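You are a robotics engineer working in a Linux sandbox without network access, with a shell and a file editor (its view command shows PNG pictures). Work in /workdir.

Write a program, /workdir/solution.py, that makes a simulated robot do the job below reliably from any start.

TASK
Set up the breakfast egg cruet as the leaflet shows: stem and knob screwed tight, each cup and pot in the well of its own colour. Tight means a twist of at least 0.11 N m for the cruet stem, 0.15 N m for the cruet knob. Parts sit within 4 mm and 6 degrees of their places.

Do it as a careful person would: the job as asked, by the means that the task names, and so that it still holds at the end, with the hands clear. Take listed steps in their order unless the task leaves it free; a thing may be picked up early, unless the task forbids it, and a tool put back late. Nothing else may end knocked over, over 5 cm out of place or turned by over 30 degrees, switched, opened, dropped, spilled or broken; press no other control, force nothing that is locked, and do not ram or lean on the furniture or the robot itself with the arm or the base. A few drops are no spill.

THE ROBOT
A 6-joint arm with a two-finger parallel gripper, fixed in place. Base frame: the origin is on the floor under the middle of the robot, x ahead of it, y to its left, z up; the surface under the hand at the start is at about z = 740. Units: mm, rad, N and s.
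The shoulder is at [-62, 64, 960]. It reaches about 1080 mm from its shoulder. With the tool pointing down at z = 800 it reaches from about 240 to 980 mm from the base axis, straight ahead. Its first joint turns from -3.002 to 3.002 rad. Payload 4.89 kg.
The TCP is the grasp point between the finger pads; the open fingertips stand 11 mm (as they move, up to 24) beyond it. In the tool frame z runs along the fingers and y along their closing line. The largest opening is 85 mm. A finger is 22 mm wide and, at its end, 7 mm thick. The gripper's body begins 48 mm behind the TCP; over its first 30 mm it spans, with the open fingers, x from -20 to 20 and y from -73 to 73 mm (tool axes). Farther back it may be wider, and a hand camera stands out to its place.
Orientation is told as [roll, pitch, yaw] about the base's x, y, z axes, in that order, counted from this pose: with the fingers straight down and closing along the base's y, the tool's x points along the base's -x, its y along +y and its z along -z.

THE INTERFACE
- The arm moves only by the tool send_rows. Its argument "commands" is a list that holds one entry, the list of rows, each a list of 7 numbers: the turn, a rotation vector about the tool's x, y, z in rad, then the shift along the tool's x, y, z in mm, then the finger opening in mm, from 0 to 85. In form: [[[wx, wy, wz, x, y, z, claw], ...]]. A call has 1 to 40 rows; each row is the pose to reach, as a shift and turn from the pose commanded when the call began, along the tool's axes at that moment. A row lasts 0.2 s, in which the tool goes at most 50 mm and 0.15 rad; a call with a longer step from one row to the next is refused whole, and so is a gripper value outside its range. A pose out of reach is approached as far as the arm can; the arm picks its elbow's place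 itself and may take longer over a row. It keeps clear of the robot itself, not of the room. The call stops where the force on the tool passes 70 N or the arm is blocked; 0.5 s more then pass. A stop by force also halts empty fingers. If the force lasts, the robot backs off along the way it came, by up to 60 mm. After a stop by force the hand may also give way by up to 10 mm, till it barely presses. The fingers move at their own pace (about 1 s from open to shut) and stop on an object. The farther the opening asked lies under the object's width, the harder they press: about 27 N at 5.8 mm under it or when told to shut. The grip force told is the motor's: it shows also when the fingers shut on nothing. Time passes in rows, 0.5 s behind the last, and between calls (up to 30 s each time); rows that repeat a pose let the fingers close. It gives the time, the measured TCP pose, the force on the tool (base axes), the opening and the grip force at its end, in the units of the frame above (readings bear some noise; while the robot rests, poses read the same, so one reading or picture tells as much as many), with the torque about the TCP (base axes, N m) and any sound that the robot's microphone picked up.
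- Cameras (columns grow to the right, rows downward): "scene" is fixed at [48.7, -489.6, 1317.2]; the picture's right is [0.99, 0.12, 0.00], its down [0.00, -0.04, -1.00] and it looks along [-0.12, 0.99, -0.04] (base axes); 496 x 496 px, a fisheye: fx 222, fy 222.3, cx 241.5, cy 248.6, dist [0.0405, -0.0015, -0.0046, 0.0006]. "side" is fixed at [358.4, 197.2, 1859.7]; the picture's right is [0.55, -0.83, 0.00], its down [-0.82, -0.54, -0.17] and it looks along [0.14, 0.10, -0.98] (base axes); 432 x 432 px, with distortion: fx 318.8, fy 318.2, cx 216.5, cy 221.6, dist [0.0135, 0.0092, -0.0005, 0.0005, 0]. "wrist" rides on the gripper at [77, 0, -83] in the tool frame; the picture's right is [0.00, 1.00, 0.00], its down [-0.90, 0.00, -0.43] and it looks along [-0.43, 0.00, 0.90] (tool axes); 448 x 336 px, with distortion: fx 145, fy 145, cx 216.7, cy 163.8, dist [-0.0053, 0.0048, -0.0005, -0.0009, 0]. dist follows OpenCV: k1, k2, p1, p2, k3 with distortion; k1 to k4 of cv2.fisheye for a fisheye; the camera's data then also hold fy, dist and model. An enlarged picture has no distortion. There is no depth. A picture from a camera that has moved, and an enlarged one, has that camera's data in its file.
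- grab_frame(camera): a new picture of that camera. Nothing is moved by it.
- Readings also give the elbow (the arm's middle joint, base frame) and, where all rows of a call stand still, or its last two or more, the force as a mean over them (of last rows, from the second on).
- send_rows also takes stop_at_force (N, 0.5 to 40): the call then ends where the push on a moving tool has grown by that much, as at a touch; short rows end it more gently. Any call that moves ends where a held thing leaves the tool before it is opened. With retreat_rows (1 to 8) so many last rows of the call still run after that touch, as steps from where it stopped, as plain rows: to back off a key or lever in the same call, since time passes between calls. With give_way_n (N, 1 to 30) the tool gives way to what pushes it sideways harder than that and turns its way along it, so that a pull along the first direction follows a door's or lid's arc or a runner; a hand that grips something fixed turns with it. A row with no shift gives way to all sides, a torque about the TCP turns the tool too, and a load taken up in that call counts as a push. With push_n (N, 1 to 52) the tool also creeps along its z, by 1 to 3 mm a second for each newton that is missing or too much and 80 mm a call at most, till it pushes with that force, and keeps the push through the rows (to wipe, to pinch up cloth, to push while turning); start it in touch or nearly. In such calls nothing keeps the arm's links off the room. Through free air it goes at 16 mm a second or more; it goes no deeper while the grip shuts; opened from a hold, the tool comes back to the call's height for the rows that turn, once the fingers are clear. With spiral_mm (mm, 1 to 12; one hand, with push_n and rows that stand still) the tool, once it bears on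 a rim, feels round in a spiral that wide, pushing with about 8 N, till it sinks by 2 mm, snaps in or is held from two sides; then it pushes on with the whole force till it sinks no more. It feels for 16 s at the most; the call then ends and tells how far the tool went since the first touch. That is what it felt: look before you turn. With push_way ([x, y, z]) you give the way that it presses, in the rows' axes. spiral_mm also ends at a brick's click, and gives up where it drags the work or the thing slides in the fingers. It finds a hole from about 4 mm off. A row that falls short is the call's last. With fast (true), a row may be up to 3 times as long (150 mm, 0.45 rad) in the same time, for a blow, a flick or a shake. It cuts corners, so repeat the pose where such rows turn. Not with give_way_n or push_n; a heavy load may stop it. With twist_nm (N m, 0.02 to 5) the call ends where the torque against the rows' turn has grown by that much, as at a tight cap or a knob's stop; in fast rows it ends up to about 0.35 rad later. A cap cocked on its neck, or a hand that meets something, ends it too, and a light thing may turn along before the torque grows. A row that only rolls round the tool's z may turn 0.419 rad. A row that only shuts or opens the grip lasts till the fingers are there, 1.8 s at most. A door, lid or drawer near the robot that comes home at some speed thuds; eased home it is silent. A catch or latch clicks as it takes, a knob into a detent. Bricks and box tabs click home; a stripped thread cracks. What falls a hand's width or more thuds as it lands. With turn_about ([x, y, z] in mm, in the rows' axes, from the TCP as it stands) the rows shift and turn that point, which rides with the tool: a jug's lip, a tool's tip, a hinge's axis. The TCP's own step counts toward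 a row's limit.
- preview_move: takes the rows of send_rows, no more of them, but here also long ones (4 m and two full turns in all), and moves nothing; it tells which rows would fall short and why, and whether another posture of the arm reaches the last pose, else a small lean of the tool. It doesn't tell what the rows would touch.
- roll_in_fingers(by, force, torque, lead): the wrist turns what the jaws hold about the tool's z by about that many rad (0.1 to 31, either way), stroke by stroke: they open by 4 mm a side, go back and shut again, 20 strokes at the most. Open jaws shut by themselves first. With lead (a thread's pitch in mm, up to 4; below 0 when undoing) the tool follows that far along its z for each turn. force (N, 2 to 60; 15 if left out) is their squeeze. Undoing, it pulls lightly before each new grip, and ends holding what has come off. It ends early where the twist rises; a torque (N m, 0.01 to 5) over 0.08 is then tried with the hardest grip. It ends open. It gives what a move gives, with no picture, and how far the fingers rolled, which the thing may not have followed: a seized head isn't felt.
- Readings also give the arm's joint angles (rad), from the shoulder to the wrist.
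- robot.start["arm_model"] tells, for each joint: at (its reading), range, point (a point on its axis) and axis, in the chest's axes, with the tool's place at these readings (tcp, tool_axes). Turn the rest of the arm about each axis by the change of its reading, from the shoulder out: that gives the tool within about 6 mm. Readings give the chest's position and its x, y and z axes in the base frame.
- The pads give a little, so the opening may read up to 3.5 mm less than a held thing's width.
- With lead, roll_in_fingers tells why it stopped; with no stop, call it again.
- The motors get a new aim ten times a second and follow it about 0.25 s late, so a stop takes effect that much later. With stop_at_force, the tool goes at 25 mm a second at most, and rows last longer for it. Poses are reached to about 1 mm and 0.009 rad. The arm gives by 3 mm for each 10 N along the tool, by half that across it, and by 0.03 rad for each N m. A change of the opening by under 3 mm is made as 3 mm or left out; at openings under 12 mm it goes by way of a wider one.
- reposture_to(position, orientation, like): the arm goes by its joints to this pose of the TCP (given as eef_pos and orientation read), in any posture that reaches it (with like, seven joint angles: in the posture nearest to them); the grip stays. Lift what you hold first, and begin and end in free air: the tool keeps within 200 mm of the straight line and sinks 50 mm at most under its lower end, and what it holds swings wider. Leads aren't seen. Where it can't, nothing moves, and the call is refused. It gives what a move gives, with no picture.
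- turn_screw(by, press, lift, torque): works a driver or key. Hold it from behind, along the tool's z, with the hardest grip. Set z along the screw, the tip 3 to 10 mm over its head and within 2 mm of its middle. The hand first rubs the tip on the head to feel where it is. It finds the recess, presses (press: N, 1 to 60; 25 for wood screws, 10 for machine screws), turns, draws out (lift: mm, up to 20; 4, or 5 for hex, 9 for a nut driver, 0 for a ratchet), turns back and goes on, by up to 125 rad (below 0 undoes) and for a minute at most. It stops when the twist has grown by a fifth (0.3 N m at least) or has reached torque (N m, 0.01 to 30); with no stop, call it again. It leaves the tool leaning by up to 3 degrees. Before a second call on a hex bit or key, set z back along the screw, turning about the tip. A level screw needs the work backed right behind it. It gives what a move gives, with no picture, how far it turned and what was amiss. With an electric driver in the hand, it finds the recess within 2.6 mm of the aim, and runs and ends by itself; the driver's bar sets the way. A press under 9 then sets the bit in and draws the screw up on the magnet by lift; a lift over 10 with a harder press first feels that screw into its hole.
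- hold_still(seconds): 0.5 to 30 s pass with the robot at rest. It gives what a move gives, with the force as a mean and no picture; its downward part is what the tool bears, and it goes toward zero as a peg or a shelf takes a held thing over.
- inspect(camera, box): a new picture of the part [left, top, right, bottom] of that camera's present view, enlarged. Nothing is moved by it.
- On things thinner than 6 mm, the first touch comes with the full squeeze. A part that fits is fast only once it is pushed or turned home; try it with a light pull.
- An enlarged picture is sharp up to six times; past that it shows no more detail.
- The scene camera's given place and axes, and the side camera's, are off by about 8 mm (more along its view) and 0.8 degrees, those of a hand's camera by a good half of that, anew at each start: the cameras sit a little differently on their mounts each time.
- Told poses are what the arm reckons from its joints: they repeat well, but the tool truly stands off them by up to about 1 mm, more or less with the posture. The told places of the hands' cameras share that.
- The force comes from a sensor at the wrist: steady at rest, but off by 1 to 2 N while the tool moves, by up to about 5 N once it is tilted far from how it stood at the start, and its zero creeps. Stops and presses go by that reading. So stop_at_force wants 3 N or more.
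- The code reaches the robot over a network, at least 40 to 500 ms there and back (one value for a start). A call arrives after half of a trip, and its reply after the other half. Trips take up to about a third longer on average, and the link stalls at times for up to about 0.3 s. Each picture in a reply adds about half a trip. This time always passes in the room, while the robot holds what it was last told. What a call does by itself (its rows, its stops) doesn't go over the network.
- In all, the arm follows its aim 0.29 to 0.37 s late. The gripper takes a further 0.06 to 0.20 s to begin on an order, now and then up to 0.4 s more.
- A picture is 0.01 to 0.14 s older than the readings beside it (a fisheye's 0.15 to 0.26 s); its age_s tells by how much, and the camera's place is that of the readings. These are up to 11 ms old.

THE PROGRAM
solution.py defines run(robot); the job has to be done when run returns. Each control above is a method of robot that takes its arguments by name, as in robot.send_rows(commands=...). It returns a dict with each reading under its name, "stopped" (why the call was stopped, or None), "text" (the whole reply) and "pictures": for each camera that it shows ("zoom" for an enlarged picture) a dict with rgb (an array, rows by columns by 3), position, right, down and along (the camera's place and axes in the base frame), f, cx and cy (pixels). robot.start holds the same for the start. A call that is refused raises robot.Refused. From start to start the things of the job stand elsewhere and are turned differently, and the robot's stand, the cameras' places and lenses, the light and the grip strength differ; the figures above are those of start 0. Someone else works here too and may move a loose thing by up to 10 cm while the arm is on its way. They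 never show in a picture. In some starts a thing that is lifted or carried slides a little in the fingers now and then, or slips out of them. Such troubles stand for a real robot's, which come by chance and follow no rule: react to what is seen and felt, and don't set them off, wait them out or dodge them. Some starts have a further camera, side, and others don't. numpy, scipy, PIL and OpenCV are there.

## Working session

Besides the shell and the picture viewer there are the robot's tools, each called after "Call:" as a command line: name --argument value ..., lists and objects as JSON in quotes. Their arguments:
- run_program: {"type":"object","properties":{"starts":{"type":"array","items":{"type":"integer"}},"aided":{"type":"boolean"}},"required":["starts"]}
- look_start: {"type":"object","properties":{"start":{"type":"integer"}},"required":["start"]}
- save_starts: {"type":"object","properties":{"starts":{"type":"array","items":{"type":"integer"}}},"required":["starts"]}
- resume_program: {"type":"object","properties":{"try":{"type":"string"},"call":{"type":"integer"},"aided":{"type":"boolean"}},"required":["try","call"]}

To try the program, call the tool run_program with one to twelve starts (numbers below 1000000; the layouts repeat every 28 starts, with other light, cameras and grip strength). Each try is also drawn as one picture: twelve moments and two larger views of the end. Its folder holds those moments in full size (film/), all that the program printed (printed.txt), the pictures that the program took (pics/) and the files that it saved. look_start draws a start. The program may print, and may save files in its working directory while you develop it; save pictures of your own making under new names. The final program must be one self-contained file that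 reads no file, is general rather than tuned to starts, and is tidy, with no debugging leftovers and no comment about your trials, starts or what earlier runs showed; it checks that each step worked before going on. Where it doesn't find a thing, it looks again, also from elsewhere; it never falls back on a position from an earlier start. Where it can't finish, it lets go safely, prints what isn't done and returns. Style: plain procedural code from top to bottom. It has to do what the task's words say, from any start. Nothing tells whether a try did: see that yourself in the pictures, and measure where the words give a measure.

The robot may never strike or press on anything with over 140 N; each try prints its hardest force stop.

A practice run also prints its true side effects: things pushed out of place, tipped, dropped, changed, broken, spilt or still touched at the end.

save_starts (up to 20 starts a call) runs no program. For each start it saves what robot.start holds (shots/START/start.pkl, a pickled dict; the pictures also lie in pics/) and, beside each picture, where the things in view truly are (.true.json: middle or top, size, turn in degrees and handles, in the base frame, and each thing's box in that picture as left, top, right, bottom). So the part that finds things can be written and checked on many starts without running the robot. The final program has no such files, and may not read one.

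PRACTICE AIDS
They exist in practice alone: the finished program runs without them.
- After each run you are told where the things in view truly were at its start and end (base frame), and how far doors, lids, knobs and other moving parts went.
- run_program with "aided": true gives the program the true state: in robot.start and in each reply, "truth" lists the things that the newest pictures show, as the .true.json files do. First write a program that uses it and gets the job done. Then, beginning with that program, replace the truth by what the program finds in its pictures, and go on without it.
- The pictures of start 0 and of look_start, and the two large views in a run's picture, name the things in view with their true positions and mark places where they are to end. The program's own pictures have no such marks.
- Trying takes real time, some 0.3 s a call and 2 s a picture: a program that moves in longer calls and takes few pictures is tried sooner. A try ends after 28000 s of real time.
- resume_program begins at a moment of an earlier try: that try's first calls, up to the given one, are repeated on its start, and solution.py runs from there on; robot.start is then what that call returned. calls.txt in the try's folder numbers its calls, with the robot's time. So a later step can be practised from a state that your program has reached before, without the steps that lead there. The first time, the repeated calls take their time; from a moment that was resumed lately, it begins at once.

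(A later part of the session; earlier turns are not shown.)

Call:
run_program --starts '[29,30,31,33,34,36,38,39,42,45,46,50]' --aided true

```text
start 29: the program ran to its end; ended at 1062 s after 429 calls; force stops 0; side effects: none; picture: runs/017_start29/film.png
truly, at the start (base frame, mm): cruet base middle [537.0, 265.0, 755.0], turned -44.0 degrees; spoon ring middle [878.0, 196.0, 750.0], turned -51.0 degrees; red egg cup middle [532.0, 536.0, 763.0], turned -130.0 degrees; boiled egg middle [751.0, 286.0, 768.0], turned 144.0 degrees; egg spoon middle [349.0, 714.0, 812.0], turned -63.0 degrees; yellow egg cup middle [321.0, 432.0, 763.0], turned 179.0 degrees; boiled egg middle [817.0, 18.0, 768.0], turned 132.0 degrees; egg spoon middle [374.0, 666.0, 812.0], turned -63.0 degrees; green egg cup middle [438.0, 446.0, 763.0], turned -74.0 degrees; boiled egg middle [941.0, 131.0, 768.0], turned -48.0 degrees; egg spoon middle [399.0, 618.0, 812.0], turned -63.0 degrees; blue egg cup middle [706.0, 373.0, 763.0], turned -114.0 degrees; boiled egg middle [977.0, 55.0, 768.0], turned -59.0 degrees; egg spoon middle [424.0, 570.0, 812.0], turned -63.0 degrees; salt pot middle [161.0, 421.0, 770.0], turned -130.0 degrees; pepper pot middle [228.0, 551.0, 770.0], turned 145.0 degrees
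truly, at the end (base frame, mm): cruet base middle [536.0, 264.0, 755.0], turned -44.0 degrees; spoon ring middle [536.0, 265.0, 858.0], turned -42.0 degrees; red egg cup middle [459.0, 268.0, 773.0], turned -152.0 degrees; boiled egg middle [530.0, 341.0, 804.0], turned 62.0 degrees; egg spoon middle [558.0, 290.0, 844.0], turned 138.0 degrees; yellow egg cup middle [542.0, 188.0, 773.0], turned -151.0 degrees; boiled egg middle [612.0, 259.0, 804.0], turned -64.0 degrees; egg spoon middle [510.0, 288.0, 844.0], turned -135.0 degrees; green egg cup middle [529.0, 341.0, 773.0], turned 178.0 degrees; boiled egg middle [459.0, 267.0, 804.0], turned -32.0 degrees; egg spoon middle [512.0, 239.0, 844.0], turned -43.0 degrees; blue egg cup middle [612.0, 260.0, 773.0], turned 17.0 degrees; boiled egg middle [543.0, 188.0, 804.0], turned 28.0 degrees; egg spoon middle [560.0, 242.0, 844.0], turned 49.0 degrees; salt pot middle [453.0, 345.0, 780.0], turned -168.0 degrees; pepper pot middle [619.0, 183.0, 780.0], turned 92.0 degrees
The cruet is set up.

start 30: the program ran to its end; ended at 1086 s after 429 calls; force stops 0; side effects: none; picture: runs/017_start30/film.png
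truly, at the start (base frame, mm): cruet base middle [514.0, 441.0, 755.0], turned 44.0 degrees; spoon ring middle [991.0, 322.0, 750.0], turned -85.0 degrees; red egg cup middle [283.0, 366.0, 763.0], turned -157.0 degrees; boiled egg middle [820.0, 423.0, 768.0], turned -135.0 degrees; egg spoon middle [422.0, 791.0, 812.0], turned -46.0 degrees; yellow egg cup middle [371.0, 518.0, 763.0], turned 25.0 degrees; boiled egg middle [943.0, 187.0, 768.0], turned 117.0 degrees; egg spoon middle [459.0, 753.0, 812.0], turned -46.0 degrees; green egg cup middle [522.0, 854.0, 763.0], turned 32.0 degrees; boiled egg middle [582.0, 257.0, 768.0], turned -102.0 degrees; egg spoon middle [497.0, 714.0, 812.0], turned -46.0 degrees; blue egg cup middle [314.0, 620.0, 763.0], turned 21.0 degrees; boiled egg middle [910.0, 123.0, 768.0], turned 120.0 degrees; egg spoon middle [534.0, 675.0, 812.0], turned -46.0 degrees; salt pot middle [223.0, 574.0, 770.0], turned 70.0 degrees; pepper pot middle [598.0, 623.0, 770.0], turned -76.0 degrees
truly, at the end (base frame, mm): cruet base middle [513.0, 442.0, 755.0], turned 44.0 degrees; spoon ring middle [512.0, 442.0, 858.0], turned -46.0 degrees; red egg cup middle [507.0, 365.0, 773.0], turned -127.0 degrees; boiled egg middle [436.0, 438.0, 804.0], turned -135.0 degrees; egg spoon middle [537.0, 465.0, 844.0], turned 135.0 degrees; yellow egg cup middle [589.0, 446.0, 773.0], turned 146.0 degrees; boiled egg middle [590.0, 449.0, 804.0], turned -78.0 degrees; egg spoon middle [488.0, 466.0, 844.0], turned -139.0 degrees; green egg cup middle [436.0, 438.0, 773.0], turned -66.0 degrees; boiled egg middle [507.0, 365.0, 804.0], turned -49.0 degrees; egg spoon middle [487.0, 418.0, 844.0], turned -45.0 degrees; blue egg cup middle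 [520.0, 519.0, 773.0], turned -114.0 degrees; boiled egg middle [519.0, 518.0, 804.0], turned 49.0 degrees; egg spoon middle [536.0, 417.0, 844.0], turned 44.0 degrees; salt pot middle [430.0, 360.0, 780.0], turned 41.0 degrees; pepper pot middle [595.0, 522.0, 780.0], turned -46.0 degrees
The cruet is set up.

start 31: the program ran to its end; ended at 1057 s after 421 calls; force stops 0; side effects: none; picture: runs/017_start31/film.png
truly, at the start (base frame, mm): cruet base middle [490.0, 216.0, 755.0], turned -20.0 degrees; spoon ring middle [986.0, 174.0, 750.0], turned -18.0 degrees; red egg cup middle [654.0, 448.0, 763.0], turned -88.0 degrees; boiled egg middle [720.0, 400.0, 768.0], turned -75.0 degrees; egg spoon middle [450.0, 621.0, 812.0], turned -44.0 degrees; yellow egg cup middle [371.0, 419.0, 763.0], turned 122.0 degrees; boiled egg middle [721.0, 247.0, 768.0], turned 39.0 degrees; egg spoon middle [488.0, 583.0, 812.0], turned -44.0 degrees; green egg cup middle [303.0, 611.0, 763.0], turned -138.0 degrees; boiled egg middle [653.0, 50.0, 768.0], turned -67.0 degrees; egg spoon middle [527.0, 545.0, 812.0], turned -44.0 degrees; blue egg cup middle [510.0, 684.0, 763.0], turned 22.0 degrees; boiled egg middle [658.0, 299.0, 768.0], turned 146.0 degrees; egg spoon middle [565.0, 507.0, 812.0], turned -44.0 degrees; salt pot middle [402.0, 531.0, 770.0], turned 112.0 degrees; pepper pot middle [598.0, 364.0, 770.0], turned 65.0 degrees
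truly, at the end (base frame, mm): cruet base middle [489.0, 216.0, 755.0], turned -20.0 degrees; spoon ring middle [488.0, 216.0, 858.0], turned -21.0 degrees; red egg cup middle [417.0, 189.0, 773.0], turned -111.0 degrees; boiled egg middle [526.0, 149.0, 804.0], turned 0.0 degrees; egg spoon middle [501.0, 248.0, 844.0], turned 158.0 degrees; yellow egg cup middle [526.0, 148.0, 773.0], turned -179.0 degrees; boiled egg middle [561.0, 242.0, 804.0], turned -111.0 degrees; egg spoon middle [456.0, 228.0, 844.0], turned -112.0 degrees; green egg cup middle [451.0, 283.0, 773.0], turned 125.0 degrees; boiled egg middle [418.0, 189.0, 804.0], turned -60.0 degrees; egg spoon middle [520.0, 203.0, 844.0], turned 71.0 degrees; blue egg cup middle [561.0, 242.0, 773.0], turned -128.0 degrees; boiled egg middle [452.0, 283.0, 804.0], turned 94.0 degrees; egg spoon middle [475.0, 184.0, 844.0], turned -23.0 degrees; salt pot middle [379.0, 256.0, 780.0], turned 89.0 degrees; pepper pot middle [596.0, 176.0, 780.0], turned 52.0 degrees
The cruet is set up.

start 33: the program ran to its end; ended at 1114 s after 446 calls; force stops 0; side effects: none; picture: runs/017_start33/film.png
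truly, at the start (base frame, mm): cruet base middle [605.0, -280.0, 755.0], turned -90.0 degrees; spoon ring middle [778.0, -735.0, 750.0], turned -50.0 degrees; red egg cup middle [610.0, -58.0, 763.0], turned 12.0 degrees; boiled egg middle [407.0, -454.0, 768.0], turned -91.0 degrees; egg spoon middle [894.0, 42.0, 812.0], turned -119.0 degrees; yellow egg cup middle [721.0, 235.0, 763.0], turned -162.0 degrees; boiled egg middle [490.0, -520.0, 768.0], turned -90.0 degrees; egg spoon middle [867.0, -5.0, 812.0], turned -119.0 degrees; green egg cup middle [741.0, -211.0, 763.0], turned -143.0 degrees; boiled egg middle [578.0, -746.0, 768.0], turned -65.0 degrees; egg spoon middle [841.0, -53.0, 812.0], turned -119.0 degrees; blue egg cup middle [700.0, -90.0, 763.0], turned 83.0 degrees; boiled egg middle [506.0, -606.0, 768.0], turned -167.0 degrees; egg spoon middle [814.0, -100.0, 812.0], turned -119.0 degrees; salt pot middle [437.0, -43.0, 770.0], turned 71.0 degrees; pepper pot middle [730.0, 111.0, 770.0], turned 29.0 degrees
truly, at the end (base frame, mm): cruet base middle [606.0, -279.0, 755.0], turned -90.0 degrees; spoon ring middle [606.0, -278.0, 858.0], turned -89.0 degrees; red egg cup middle [556.0, -221.0, 773.0], turned -3.0 degrees; boiled egg middle [557.0, -337.0, 804.0], turned 7.0 degrees; egg spoon middle [639.0, -277.0, 844.0], turned 90.0 degrees; yellow egg cup middle [557.0, -337.0, 773.0], turned -139.0 degrees; boiled egg middle [657.0, -337.0, 804.0], turned 82.0 degrees; egg spoon middle [605.0, -243.0, 844.0], turned 180.0 degrees; green egg cup middle [656.0, -221.0, 773.0], turned 134.0 degrees; boiled egg middle [556.0, -221.0, 805.0], turned -48.0 degrees; egg spoon middle [572.0, -278.0, 844.0], turned -90.0 degrees; blue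 egg cup middle [656.0, -336.0, 773.0], turned -167.0 degrees; boiled egg middle [656.0, -221.0, 804.0], turned 147.0 degrees; egg spoon middle [606.0, -312.0, 844.0], turned 1.0 degrees; salt pot middle [605.0, -163.0, 780.0], turned 72.0 degrees; pepper pot middle [606.0, -395.0, 780.0], turned -16.0 degrees
The cruet is set up.

start 34: the program ran to its end; ended at 1096 s after 418 calls; force stops 0; side effects: none; picture: runs/017_start34/film.png
truly, at the start (base frame, mm): cruet base middle [580.0, 331.0, 755.0], turned -46.0 degrees; spoon ring middle [691.0, 454.0, 750.0], turned 54.0 degrees; red egg cup middle [601.0, 514.0, 763.0], turned 2.0 degrees; boiled egg middle [1045.0, 222.0, 768.0], turned -73.0 degrees; egg spoon middle [443.0, 725.0, 812.0], turned -51.0 degrees; yellow egg cup middle [559.0, 786.0, 763.0], turned 46.0 degrees; boiled egg middle [803.0, -105.0, 768.0], turned -88.0 degrees; egg spoon middle [477.0, 684.0, 812.0], turned -51.0 degrees; green egg cup middle [362.0, 621.0, 763.0], turned -42.0 degrees; boiled egg middle [982.0, 181.0, 768.0], turned 89.0 degrees; egg spoon middle [512.0, 642.0, 812.0], turned -51.0 degrees; blue egg cup middle [240.0, 465.0, 763.0], turned 138.0 degrees; boiled egg middle [801.0, 343.0, 768.0], turned -122.0 degrees; egg spoon middle [546.0, 600.0, 812.0], turned -51.0 degrees; salt pot middle [306.0, 783.0, 770.0], turned -142.0 degrees; pepper pot middle [320.0, 407.0, 770.0], turned -3.0 degrees
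truly, at the end (base frame, mm): cruet base middle [579.0, 333.0, 755.0], turned -46.0 degrees; spoon ring middle [579.0, 332.0, 858.0], turned 43.0 degrees; red egg cup middle [503.0, 339.0, 773.0], turned -13.0 degrees; boiled egg middle [503.0, 340.0, 804.0], turned -56.0 degrees; egg spoon middle [603.0, 355.0, 844.0], turned 133.0 degrees; yellow egg cup middle [583.0, 256.0, 773.0], turned 98.0 degrees; boiled egg middle [574.0, 409.0, 804.0], turned -141.0 degrees; egg spoon middle [555.0, 357.0, 844.0], turned -139.0 degrees; green egg cup middle [574.0, 409.0, 773.0], turned -163.0 degrees; boiled egg middle [582.0, 256.0, 804.0], turned 156.0 degrees; egg spoon middle [554.0, 308.0, 844.0], turned -46.0 degrees; blue egg cup middle [656.0, 325.0, 773.0], turned -117.0 degrees; boiled egg middle [656.0, 325.0, 804.0], turned 21.0 degrees; egg spoon middle [602.0, 307.0, 844.0], turned 44.0 degrees; salt pot middle [498.0, 416.0, 780.0], turned -179.0 degrees; pepper pot middle [661.0, 249.0, 780.0], turned -39.0 degrees
The cruet is set up.

start 36: the program ran to its end; ended at 1104 s after 449 calls; force stops 0; side effects: none; picture: runs/017_start36/film.png
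truly, at the start (base frame, mm): cruet base middle [612.0, 347.0, 755.0], turned 40.0 degrees; spoon ring middle [1048.0, 336.0, 750.0], turned -57.0 degrees; red egg cup middle [387.0, 775.0, 763.0], turned -39.0 degrees; boiled egg middle [696.0, 202.0, 768.0], turned -26.0 degrees; egg spoon middle [498.0, 782.0, 812.0], turned -45.0 degrees; yellow egg cup middle [640.0, 814.0, 763.0], turned -77.0 degrees; boiled egg middle [985.0, 210.0, 768.0], turned 131.0 degrees; egg spoon middle [536.0, 744.0, 812.0], turned -45.0 degrees; green egg cup middle [569.0, 516.0, 763.0], turned 77.0 degrees; boiled egg middle [1091.0, 240.0, 768.0], turned 166.0 degrees; egg spoon middle [574.0, 706.0, 812.0], turned -45.0 degrees; blue egg cup middle [382.0, 522.0, 763.0], turned 71.0 degrees; boiled egg middle [706.0, 91.0, 768.0], turned -167.0 degrees; egg spoon middle [612.0, 668.0, 812.0], turned -45.0 degrees; salt pot middle [286.0, 799.0, 770.0], turned -122.0 degrees; pepper pot middle [435.0, 592.0, 770.0], turned -174.0 degrees
truly, at the end (base frame, mm): cruet base middle [609.0, 346.0, 755.0], turned 40.0 degrees; spoon ring middle [609.0, 346.0, 858.0], turned -51.0 degrees; red egg cup middle [597.0, 270.0, 773.0], turned -39.0 degrees; boiled egg middle [621.0, 422.0, 804.0], turned -116.0 degrees; egg spoon middle [587.0, 372.0, 844.0], turned -140.0 degrees; yellow egg cup middle [686.0, 345.0, 773.0], turned 43.0 degrees; boiled egg middle [533.0, 348.0, 804.0], turned 146.0 degrees; egg spoon middle [634.0, 368.0, 844.0], turned 131.0 degrees; green egg cup middle [533.0, 347.0, 773.0], turned 62.0 degrees; boiled egg middle [597.0, 271.0, 804.0], turned -147.0 degrees; egg spoon middle [581.0, 325.0, 844.0], turned -51.0 degrees; blue egg cup middle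 [621.0, 422.0, 773.0], turned -56.0 degrees; boiled egg middle [687.0, 345.0, 804.0], turned -3.0 degrees; egg spoon middle [630.0, 319.0, 844.0], turned 41.0 degrees; salt pot middle [520.0, 271.0, 780.0], turned -175.0 degrees; pepper pot middle [698.0, 420.0, 780.0], turned 164.0 degrees
The cruet is set up.

start 38: the program ran to its end; ended at 1205 s after 517 calls; force stops 0; side effects: none; picture: runs/017_start38/film.png
truly, at the start (base frame, mm): cruet base middle [699.0, 366.0, 755.0], turned -44.0 degrees; spoon ring middle [1083.0, 296.0, 750.0], turned 26.0 degrees; red egg cup middle [765.0, 505.0, 763.0], turned -138.0 degrees; boiled egg middle [712.0, 79.0, 768.0], turned -168.0 degrees; egg spoon middle [461.0, 695.0, 812.0], turned -30.0 degrees; yellow egg cup middle [521.0, 276.0, 763.0], turned 20.0 degrees; boiled egg middle [1075.0, 101.0, 768.0], turned -162.0 degrees; egg spoon middle [508.0, 668.0, 812.0], turned -30.0 degrees; green egg cup middle [690.0, 571.0, 763.0], turned -112.0 degrees; boiled egg middle [778.0, 6.0, 768.0], turned 89.0 degrees; egg spoon middle [555.0, 641.0, 812.0], turned -30.0 degrees; blue egg cup middle [380.0, 730.0, 763.0], turned -118.0 degrees; boiled egg middle [856.0, 395.0, 768.0], turned -144.0 degrees; egg spoon middle [601.0, 614.0, 812.0], turned -30.0 degrees; salt pot middle [612.0, 711.0, 770.0], turned -104.0 degrees; pepper pot middle [420.0, 461.0, 770.0], turned -14.0 degrees
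truly, at the end (base frame, mm): cruet base middle [699.0, 367.0, 755.0], turned -44.0 degrees; spoon ring middle [699.0, 367.0, 858.0], turned -134.0 degrees; red egg cup middle [623.0, 371.0, 773.0], turned -153.0 degrees; boiled egg middle [776.0, 362.0, 804.0], turned -4.0 degrees; egg spoon middle [674.0, 391.0, 844.0], turned -139.0 degrees; yellow egg cup middle [707.0, 291.0, 773.0], turned 80.0 degrees; boiled egg middle [624.0, 370.0, 804.0], turned -141.0 degrees; egg spoon middle [723.0, 392.0, 844.0], turned 131.0 degrees; green egg cup middle [692.0, 443.0, 773.0], turned 151.0 degrees; boiled egg middle [691.0, 443.0, 804.0], turned 29.0 degrees; egg spoon middle [675.0, 343.0, 844.0], turned -43.0 degrees; blue egg cup middle [776.0, 363.0, 773.0], turned 26.0 degrees; boiled egg middle [707.0, 291.0, 804.0], turned -84.0 degrees; egg spoon middle [723.0, 343.0, 844.0], turned 46.0 degrees; salt pot middle [616.0, 447.0, 780.0], turned -88.0 degrees; pepper pot middle [782.0, 286.0, 780.0], turned -43.0 degrees
The cruet is set up.

start 39: the program ran to its end; ended at 1151 s after 426 calls; force stops 0; side effects: none; picture: runs/017_start39/film.png
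truly, at the start (base frame, mm): cruet base middle [611.0, 419.0, 755.0], turned -42.0 degrees; spoon ring middle [805.0, 470.0, 750.0], turned 139.0 degrees; red egg cup middle [441.0, 610.0, 763.0], turned 73.0 degrees; boiled egg middle [681.0, 188.0, 768.0], turned -68.0 degrees; egg spoon middle [434.0, 792.0, 812.0], turned -45.0 degrees; yellow egg cup middle [269.0, 561.0, 763.0], turned 40.0 degrees; boiled egg middle [895.0, 140.0, 768.0], turned 164.0 degrees; egg spoon middle [472.0, 753.0, 812.0], turned -45.0 degrees; green egg cup middle [698.0, 539.0, 763.0], turned -35.0 degrees; boiled egg middle [1039.0, 378.0, 768.0], turned -100.0 degrees; egg spoon middle [510.0, 715.0, 812.0], turned -45.0 degrees; blue egg cup middle [428.0, 405.0, 763.0], turned -41.0 degrees; boiled egg middle [938.0, 357.0, 768.0], turned 108.0 degrees; egg spoon middle [549.0, 677.0, 812.0], turned -45.0 degrees; salt pot middle [636.0, 597.0, 770.0], turned -37.0 degrees; pepper pot middle [284.0, 798.0, 770.0], turned -20.0 degrees
truly, at the end (base frame, mm): cruet base middle [610.0, 418.0, 755.0], turned -42.0 degrees; spoon ring middle [610.0, 418.0, 858.0], turned 137.0 degrees; red egg cup middle [534.0, 419.0, 773.0], turned 51.0 degrees; boiled egg middle [620.0, 343.0, 804.0], turned -1.0 degrees; egg spoon middle [584.0, 441.0, 844.0], turned -133.0 degrees; yellow egg cup middle [619.0, 342.0, 773.0], turned 55.0 degrees; boiled egg middle [601.0, 494.0, 804.0], turned 105.0 degrees; egg spoon middle [634.0, 443.0, 844.0], turned 132.0 degrees; green egg cup middle [600.0, 494.0, 773.0], turned -126.0 degrees; boiled egg middle [534.0, 420.0, 804.0], turned -83.0 degrees; egg spoon middle [635.0, 394.0, 844.0], turned 46.0 degrees; blue egg cup middle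 [687.0, 417.0, 773.0], turned 87.0 degrees; boiled egg middle [687.0, 416.0, 804.0], turned -116.0 degrees; egg spoon middle [588.0, 393.0, 844.0], turned -43.0 degrees; salt pot middle [524.0, 496.0, 780.0], turned -52.0 degrees; pepper pot middle [697.0, 340.0, 780.0], turned -72.0 degrees
The cruet is set up.

start 42: the program ran to its end; ended at 1100 s after 424 calls; force stops 0; side effects: none; picture: runs/017_start42/film.png
truly, at the start (base frame, mm): cruet base middle [591.0, 495.0, 755.0], turned 34.0 degrees; spoon ring middle [936.0, 407.0, 750.0], turned -22.0 degrees; red egg cup middle [500.0, 629.0, 763.0], turned -160.0 degrees; boiled egg middle [660.0, 307.0, 768.0], turned -144.0 degrees; egg spoon middle [462.0, 817.0, 812.0], turned -45.0 degrees; yellow egg cup middle [349.0, 548.0, 763.0], turned 38.0 degrees; boiled egg middle [554.0, 248.0, 768.0], turned 138.0 degrees; egg spoon middle [501.0, 779.0, 812.0], turned -45.0 degrees; green egg cup middle [263.0, 747.0, 763.0], turned 117.0 degrees; boiled egg middle [711.0, 100.0, 768.0], turned -70.0 degrees; egg spoon middle [539.0, 741.0, 812.0], turned -45.0 degrees; blue egg cup middle [295.0, 633.0, 763.0], turned -140.0 degrees; boiled egg middle [772.0, 447.0, 768.0], turned 107.0 degrees; egg spoon middle [577.0, 703.0, 812.0], turned -45.0 degrees; salt pot middle [588.0, 867.0, 770.0], turned -154.0 degrees; pepper pot middle [375.0, 721.0, 770.0], turned -13.0 degrees
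truly, at the end (base frame, mm): cruet base middle [589.0, 496.0, 755.0], turned 34.0 degrees; spoon ring middle [589.0, 495.0, 858.0], turned 36.0 degrees; red egg cup middle [569.0, 422.0, 773.0], turned -152.0 degrees; boiled egg middle [664.0, 486.0, 804.0], turned -1.0 degrees; egg spoon middle [561.0, 476.0, 844.0], turned -52.0 degrees; yellow egg cup middle [665.0, 487.0, 773.0], turned 136.0 degrees; boiled egg middle [513.0, 505.0, 804.0], turned 139.0 degrees; egg spoon middle [609.0, 468.0, 844.0], turned 37.0 degrees; green egg cup middle [513.0, 505.0, 773.0], turned 65.0 degrees; boiled egg middle [568.0, 423.0, 804.0], turned -18.0 degrees; egg spoon middle [569.0, 524.0, 844.0], turned -145.0 degrees; blue egg cup middle [609.0, 569.0, 773.0], turned 78.0 degrees; boiled egg middle [609.0, 569.0, 804.0], turned 2.0 degrees; egg spoon middle [616.0, 516.0, 844.0], turned 126.0 degrees; salt pot middle [493.0, 430.0, 780.0], turned -57.0 degrees; pepper pot middle [685.0, 561.0, 780.0], turned -59.0 degrees
The cruet is set up.

start 45: the program ran to its end; ended at 1096 s after 438 calls; force stops 0; side effects: none; picture: runs/017_start45/film.png
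truly, at the start (base frame, mm): cruet base middle [390.0, 446.0, 755.0], turned 26.0 degrees; spoon ring middle [714.0, 423.0, 750.0], turned -42.0 degrees; red egg cup middle [332.0, 680.0, 763.0], turned -20.0 degrees; boiled egg middle [804.0, 471.0, 768.0], turned 66.0 degrees; egg spoon middle [197.0, 910.0, 812.0], turned -40.0 degrees; yellow egg cup middle [118.0, 846.0, 763.0], turned 116.0 degrees; boiled egg middle [482.0, 257.0, 768.0], turned 69.0 degrees; egg spoon middle [238.0, 875.0, 812.0], turned -40.0 degrees; green egg cup middle [210.0, 722.0, 763.0], turned 49.0 degrees; boiled egg middle [806.0, 213.0, 768.0], turned 156.0 degrees; egg spoon middle [279.0, 840.0, 812.0], turned -40.0 degrees; blue egg cup middle [168.0, 525.0, 763.0], turned -115.0 degrees; boiled egg middle [863.0, 366.0, 768.0], turned 174.0 degrees; egg spoon middle [321.0, 805.0, 812.0], turned -40.0 degrees; salt pot middle [425.0, 946.0, 770.0], turned -171.0 degrees; pepper pot middle [387.0, 878.0, 770.0], turned -17.0 degrees
truly, at the end (base frame, mm): cruet base middle [388.0, 446.0, 755.0], turned 26.0 degrees; spoon ring middle [388.0, 447.0, 858.0], turned -62.0 degrees; red egg cup middle [358.0, 376.0, 773.0], turned -34.0 degrees; boiled egg middle [462.0, 427.0, 804.0], turned -166.0 degrees; egg spoon middle [404.0, 417.0, 844.0], turned 31.0 degrees; yellow egg cup middle [462.0, 427.0, 773.0], turned -176.0 degrees; boiled egg middle [417.0, 517.0, 804.0], turned -43.0 degrees; egg spoon middle [357.0, 430.0, 844.0], turned -61.0 degrees; green egg cup middle [313.0, 466.0, 773.0], turned -11.0 degrees; boiled egg middle [314.0, 466.0, 804.0], turned 148.0 degrees; egg spoon middle [417.0, 463.0, 844.0], turned 120.0 degrees; blue egg cup middle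 [418.0, 518.0, 773.0], turned 88.0 degrees; boiled egg middle [358.0, 376.0, 804.0], turned -155.0 degrees; egg spoon middle [371.0, 477.0, 844.0], turned -152.0 degrees; salt pot middle [283.0, 395.0, 780.0], turned 167.0 degrees; pepper pot middle [492.0, 498.0, 780.0], turned -40.0 degrees
The cruet is set up.

start 46: the program ran to its end; ended at 1111 s after 495 calls; force stops 1, the hardest at 74 N; side effects: none; picture: runs/017_start46/film.png
truly, at the start (base frame, mm): cruet base middle [518.0, 458.0, 755.0], turned -146.0 degrees; spoon ring middle [945.0, 419.0, 750.0], turned -97.0 degrees; red egg cup middle [398.0, 750.0, 763.0], turned 135.0 degrees; boiled egg middle [756.0, 33.0, 768.0], turned -150.0 degrees; egg spoon middle [399.0, 889.0, 812.0], turned -46.0 degrees; yellow egg cup middle [680.0, 640.0, 763.0], turned -103.0 degrees; boiled egg middle [745.0, 544.0, 768.0], turned 21.0 degrees; egg spoon middle [437.0, 850.0, 812.0], turned -46.0 degrees; green egg cup middle [491.0, 672.0, 763.0], turned -157.0 degrees; boiled egg middle [831.0, 62.0, 768.0], turned -175.0 degrees; egg spoon middle [474.0, 811.0, 812.0], turned -46.0 degrees; blue egg cup middle [347.0, 531.0, 763.0], turned 58.0 degrees; boiled egg middle [647.0, 353.0, 768.0], turned -40.0 degrees; egg spoon middle [512.0, 772.0, 812.0], turned -46.0 degrees; salt pot middle [247.0, 489.0, 770.0], turned 80.0 degrees; pepper pot middle [243.0, 699.0, 770.0], turned 32.0 degrees
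truly, at the end (base frame, mm): cruet base middle [517.0, 459.0, 755.0], turned -147.0 degrees; spoon ring middle [517.0, 459.0, 858.0], turned -57.0 degrees; red egg cup middle [538.0, 533.0, 773.0], turned -7.0 degrees; boiled egg middle [442.0, 469.0, 804.0], turned -135.0 degrees; egg spoon middle [529.0, 212.0, 746.0], turned -48.0 degrees; yellow egg cup middle [442.0, 469.0, 773.0], turned -126.0 degrees; boiled egg middle [593.0, 449.0, 804.0], turned 148.0 degrees; egg spoon middle [499.0, 486.0, 844.0], turned -144.0 degrees; green egg cup middle [593.0, 449.0, 773.0], turned -53.0 degrees; boiled egg middle [538.0, 533.0, 804.0], turned 101.0 degrees; egg spoon middle [556.0, 448.0, 764.0], turned -11.0 degrees; blue egg cup middle [497.0, 386.0, 773.0], turned 58.0 degrees; boiled egg middle [498.0, 386.0, 804.0], turned -11.0 degrees; egg spoon middle [536.0, 430.0, 844.0], turned 33.0 degrees; salt pot middle [614.0, 522.0, 780.0], turned 41.0 degrees; pepper pot middle [421.0, 394.0, 780.0], turned -5.0 degrees
the hand has no room there
Not done: spoon

start 50: the program ran to its end; ended at 904 s after 344 calls; force stops 0; side effects: none; picture: runs/017_start50/film.png
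truly, at the start (base frame, mm): cruet base middle [640.0, 271.0, 755.0], turned -136.0 degrees; spoon ring middle [1020.0, 286.0, 750.0], turned -39.0 degrees; red egg cup middle [625.0, 474.0, 763.0], turned -114.0 degrees; boiled egg middle [1000.0, 33.0, 768.0], turned -89.0 degrees; egg spoon middle [391.0, 698.0, 812.0], turned -42.0 degrees; yellow egg cup middle [334.0, 564.0, 763.0], turned -58.0 degrees; boiled egg middle [833.0, 24.0, 768.0], turned 120.0 degrees; egg spoon middle [432.0, 663.0, 812.0], turned -42.0 degrees; green egg cup middle [770.0, 489.0, 763.0], turned -63.0 degrees; boiled egg middle [846.0, 398.0, 768.0], turned -64.0 degrees; egg spoon middle [472.0, 627.0, 812.0], turned -42.0 degrees; blue egg cup middle [436.0, 380.0, 763.0], turned 8.0 degrees; boiled egg middle [685.0, 61.0, 768.0], turned -60.0 degrees; egg spoon middle [513.0, 591.0, 812.0], turned -42.0 degrees; salt pot middle [525.0, 721.0, 770.0], turned 129.0 degrees; pepper pot middle [312.0, 408.0, 770.0], turned 166.0 degrees
truly, at the end (base frame, mm): cruet base middle [640.0, 271.0, 755.0], turned -136.0 degrees; spoon ring middle [1106.0, 254.0, 750.0], turned -39.0 degrees; red egg cup middle [648.0, 348.0, 773.0], turned -114.0 degrees; boiled egg middle [648.0, 349.0, 804.0], turned -41.0 degrees; egg spoon middle [391.0, 698.0, 812.0], turned -42.0 degrees; yellow egg cup middle [563.0, 268.0, 773.0], turned -81.0 degrees; boiled egg middle [717.0, 275.0, 804.0], turned 160.0 degrees; egg spoon middle [432.0, 663.0, 812.0], turned -42.0 degrees; green egg cup middle [717.0, 275.0, 773.0], turned -46.0 degrees; boiled egg middle [563.0, 268.0, 804.0], turned -55.0 degrees; egg spoon middle [472.0, 627.0, 812.0], turned -42.0 degrees; blue egg cup middle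 [632.0, 194.0, 773.0], turned 8.0 degrees; boiled egg middle [632.0, 193.0, 804.0], turned -22.0 degrees; egg spoon middle [513.0, 591.0, 812.0], turned -42.0 degrees; salt pot middle [724.0, 350.0, 780.0], turned 129.0 degrees; pepper pot middle [556.0, 190.0, 780.0], turned 128.0 degrees
the hand has no room there
Not done: ring, spoon, spoon, spoon, spoon
```

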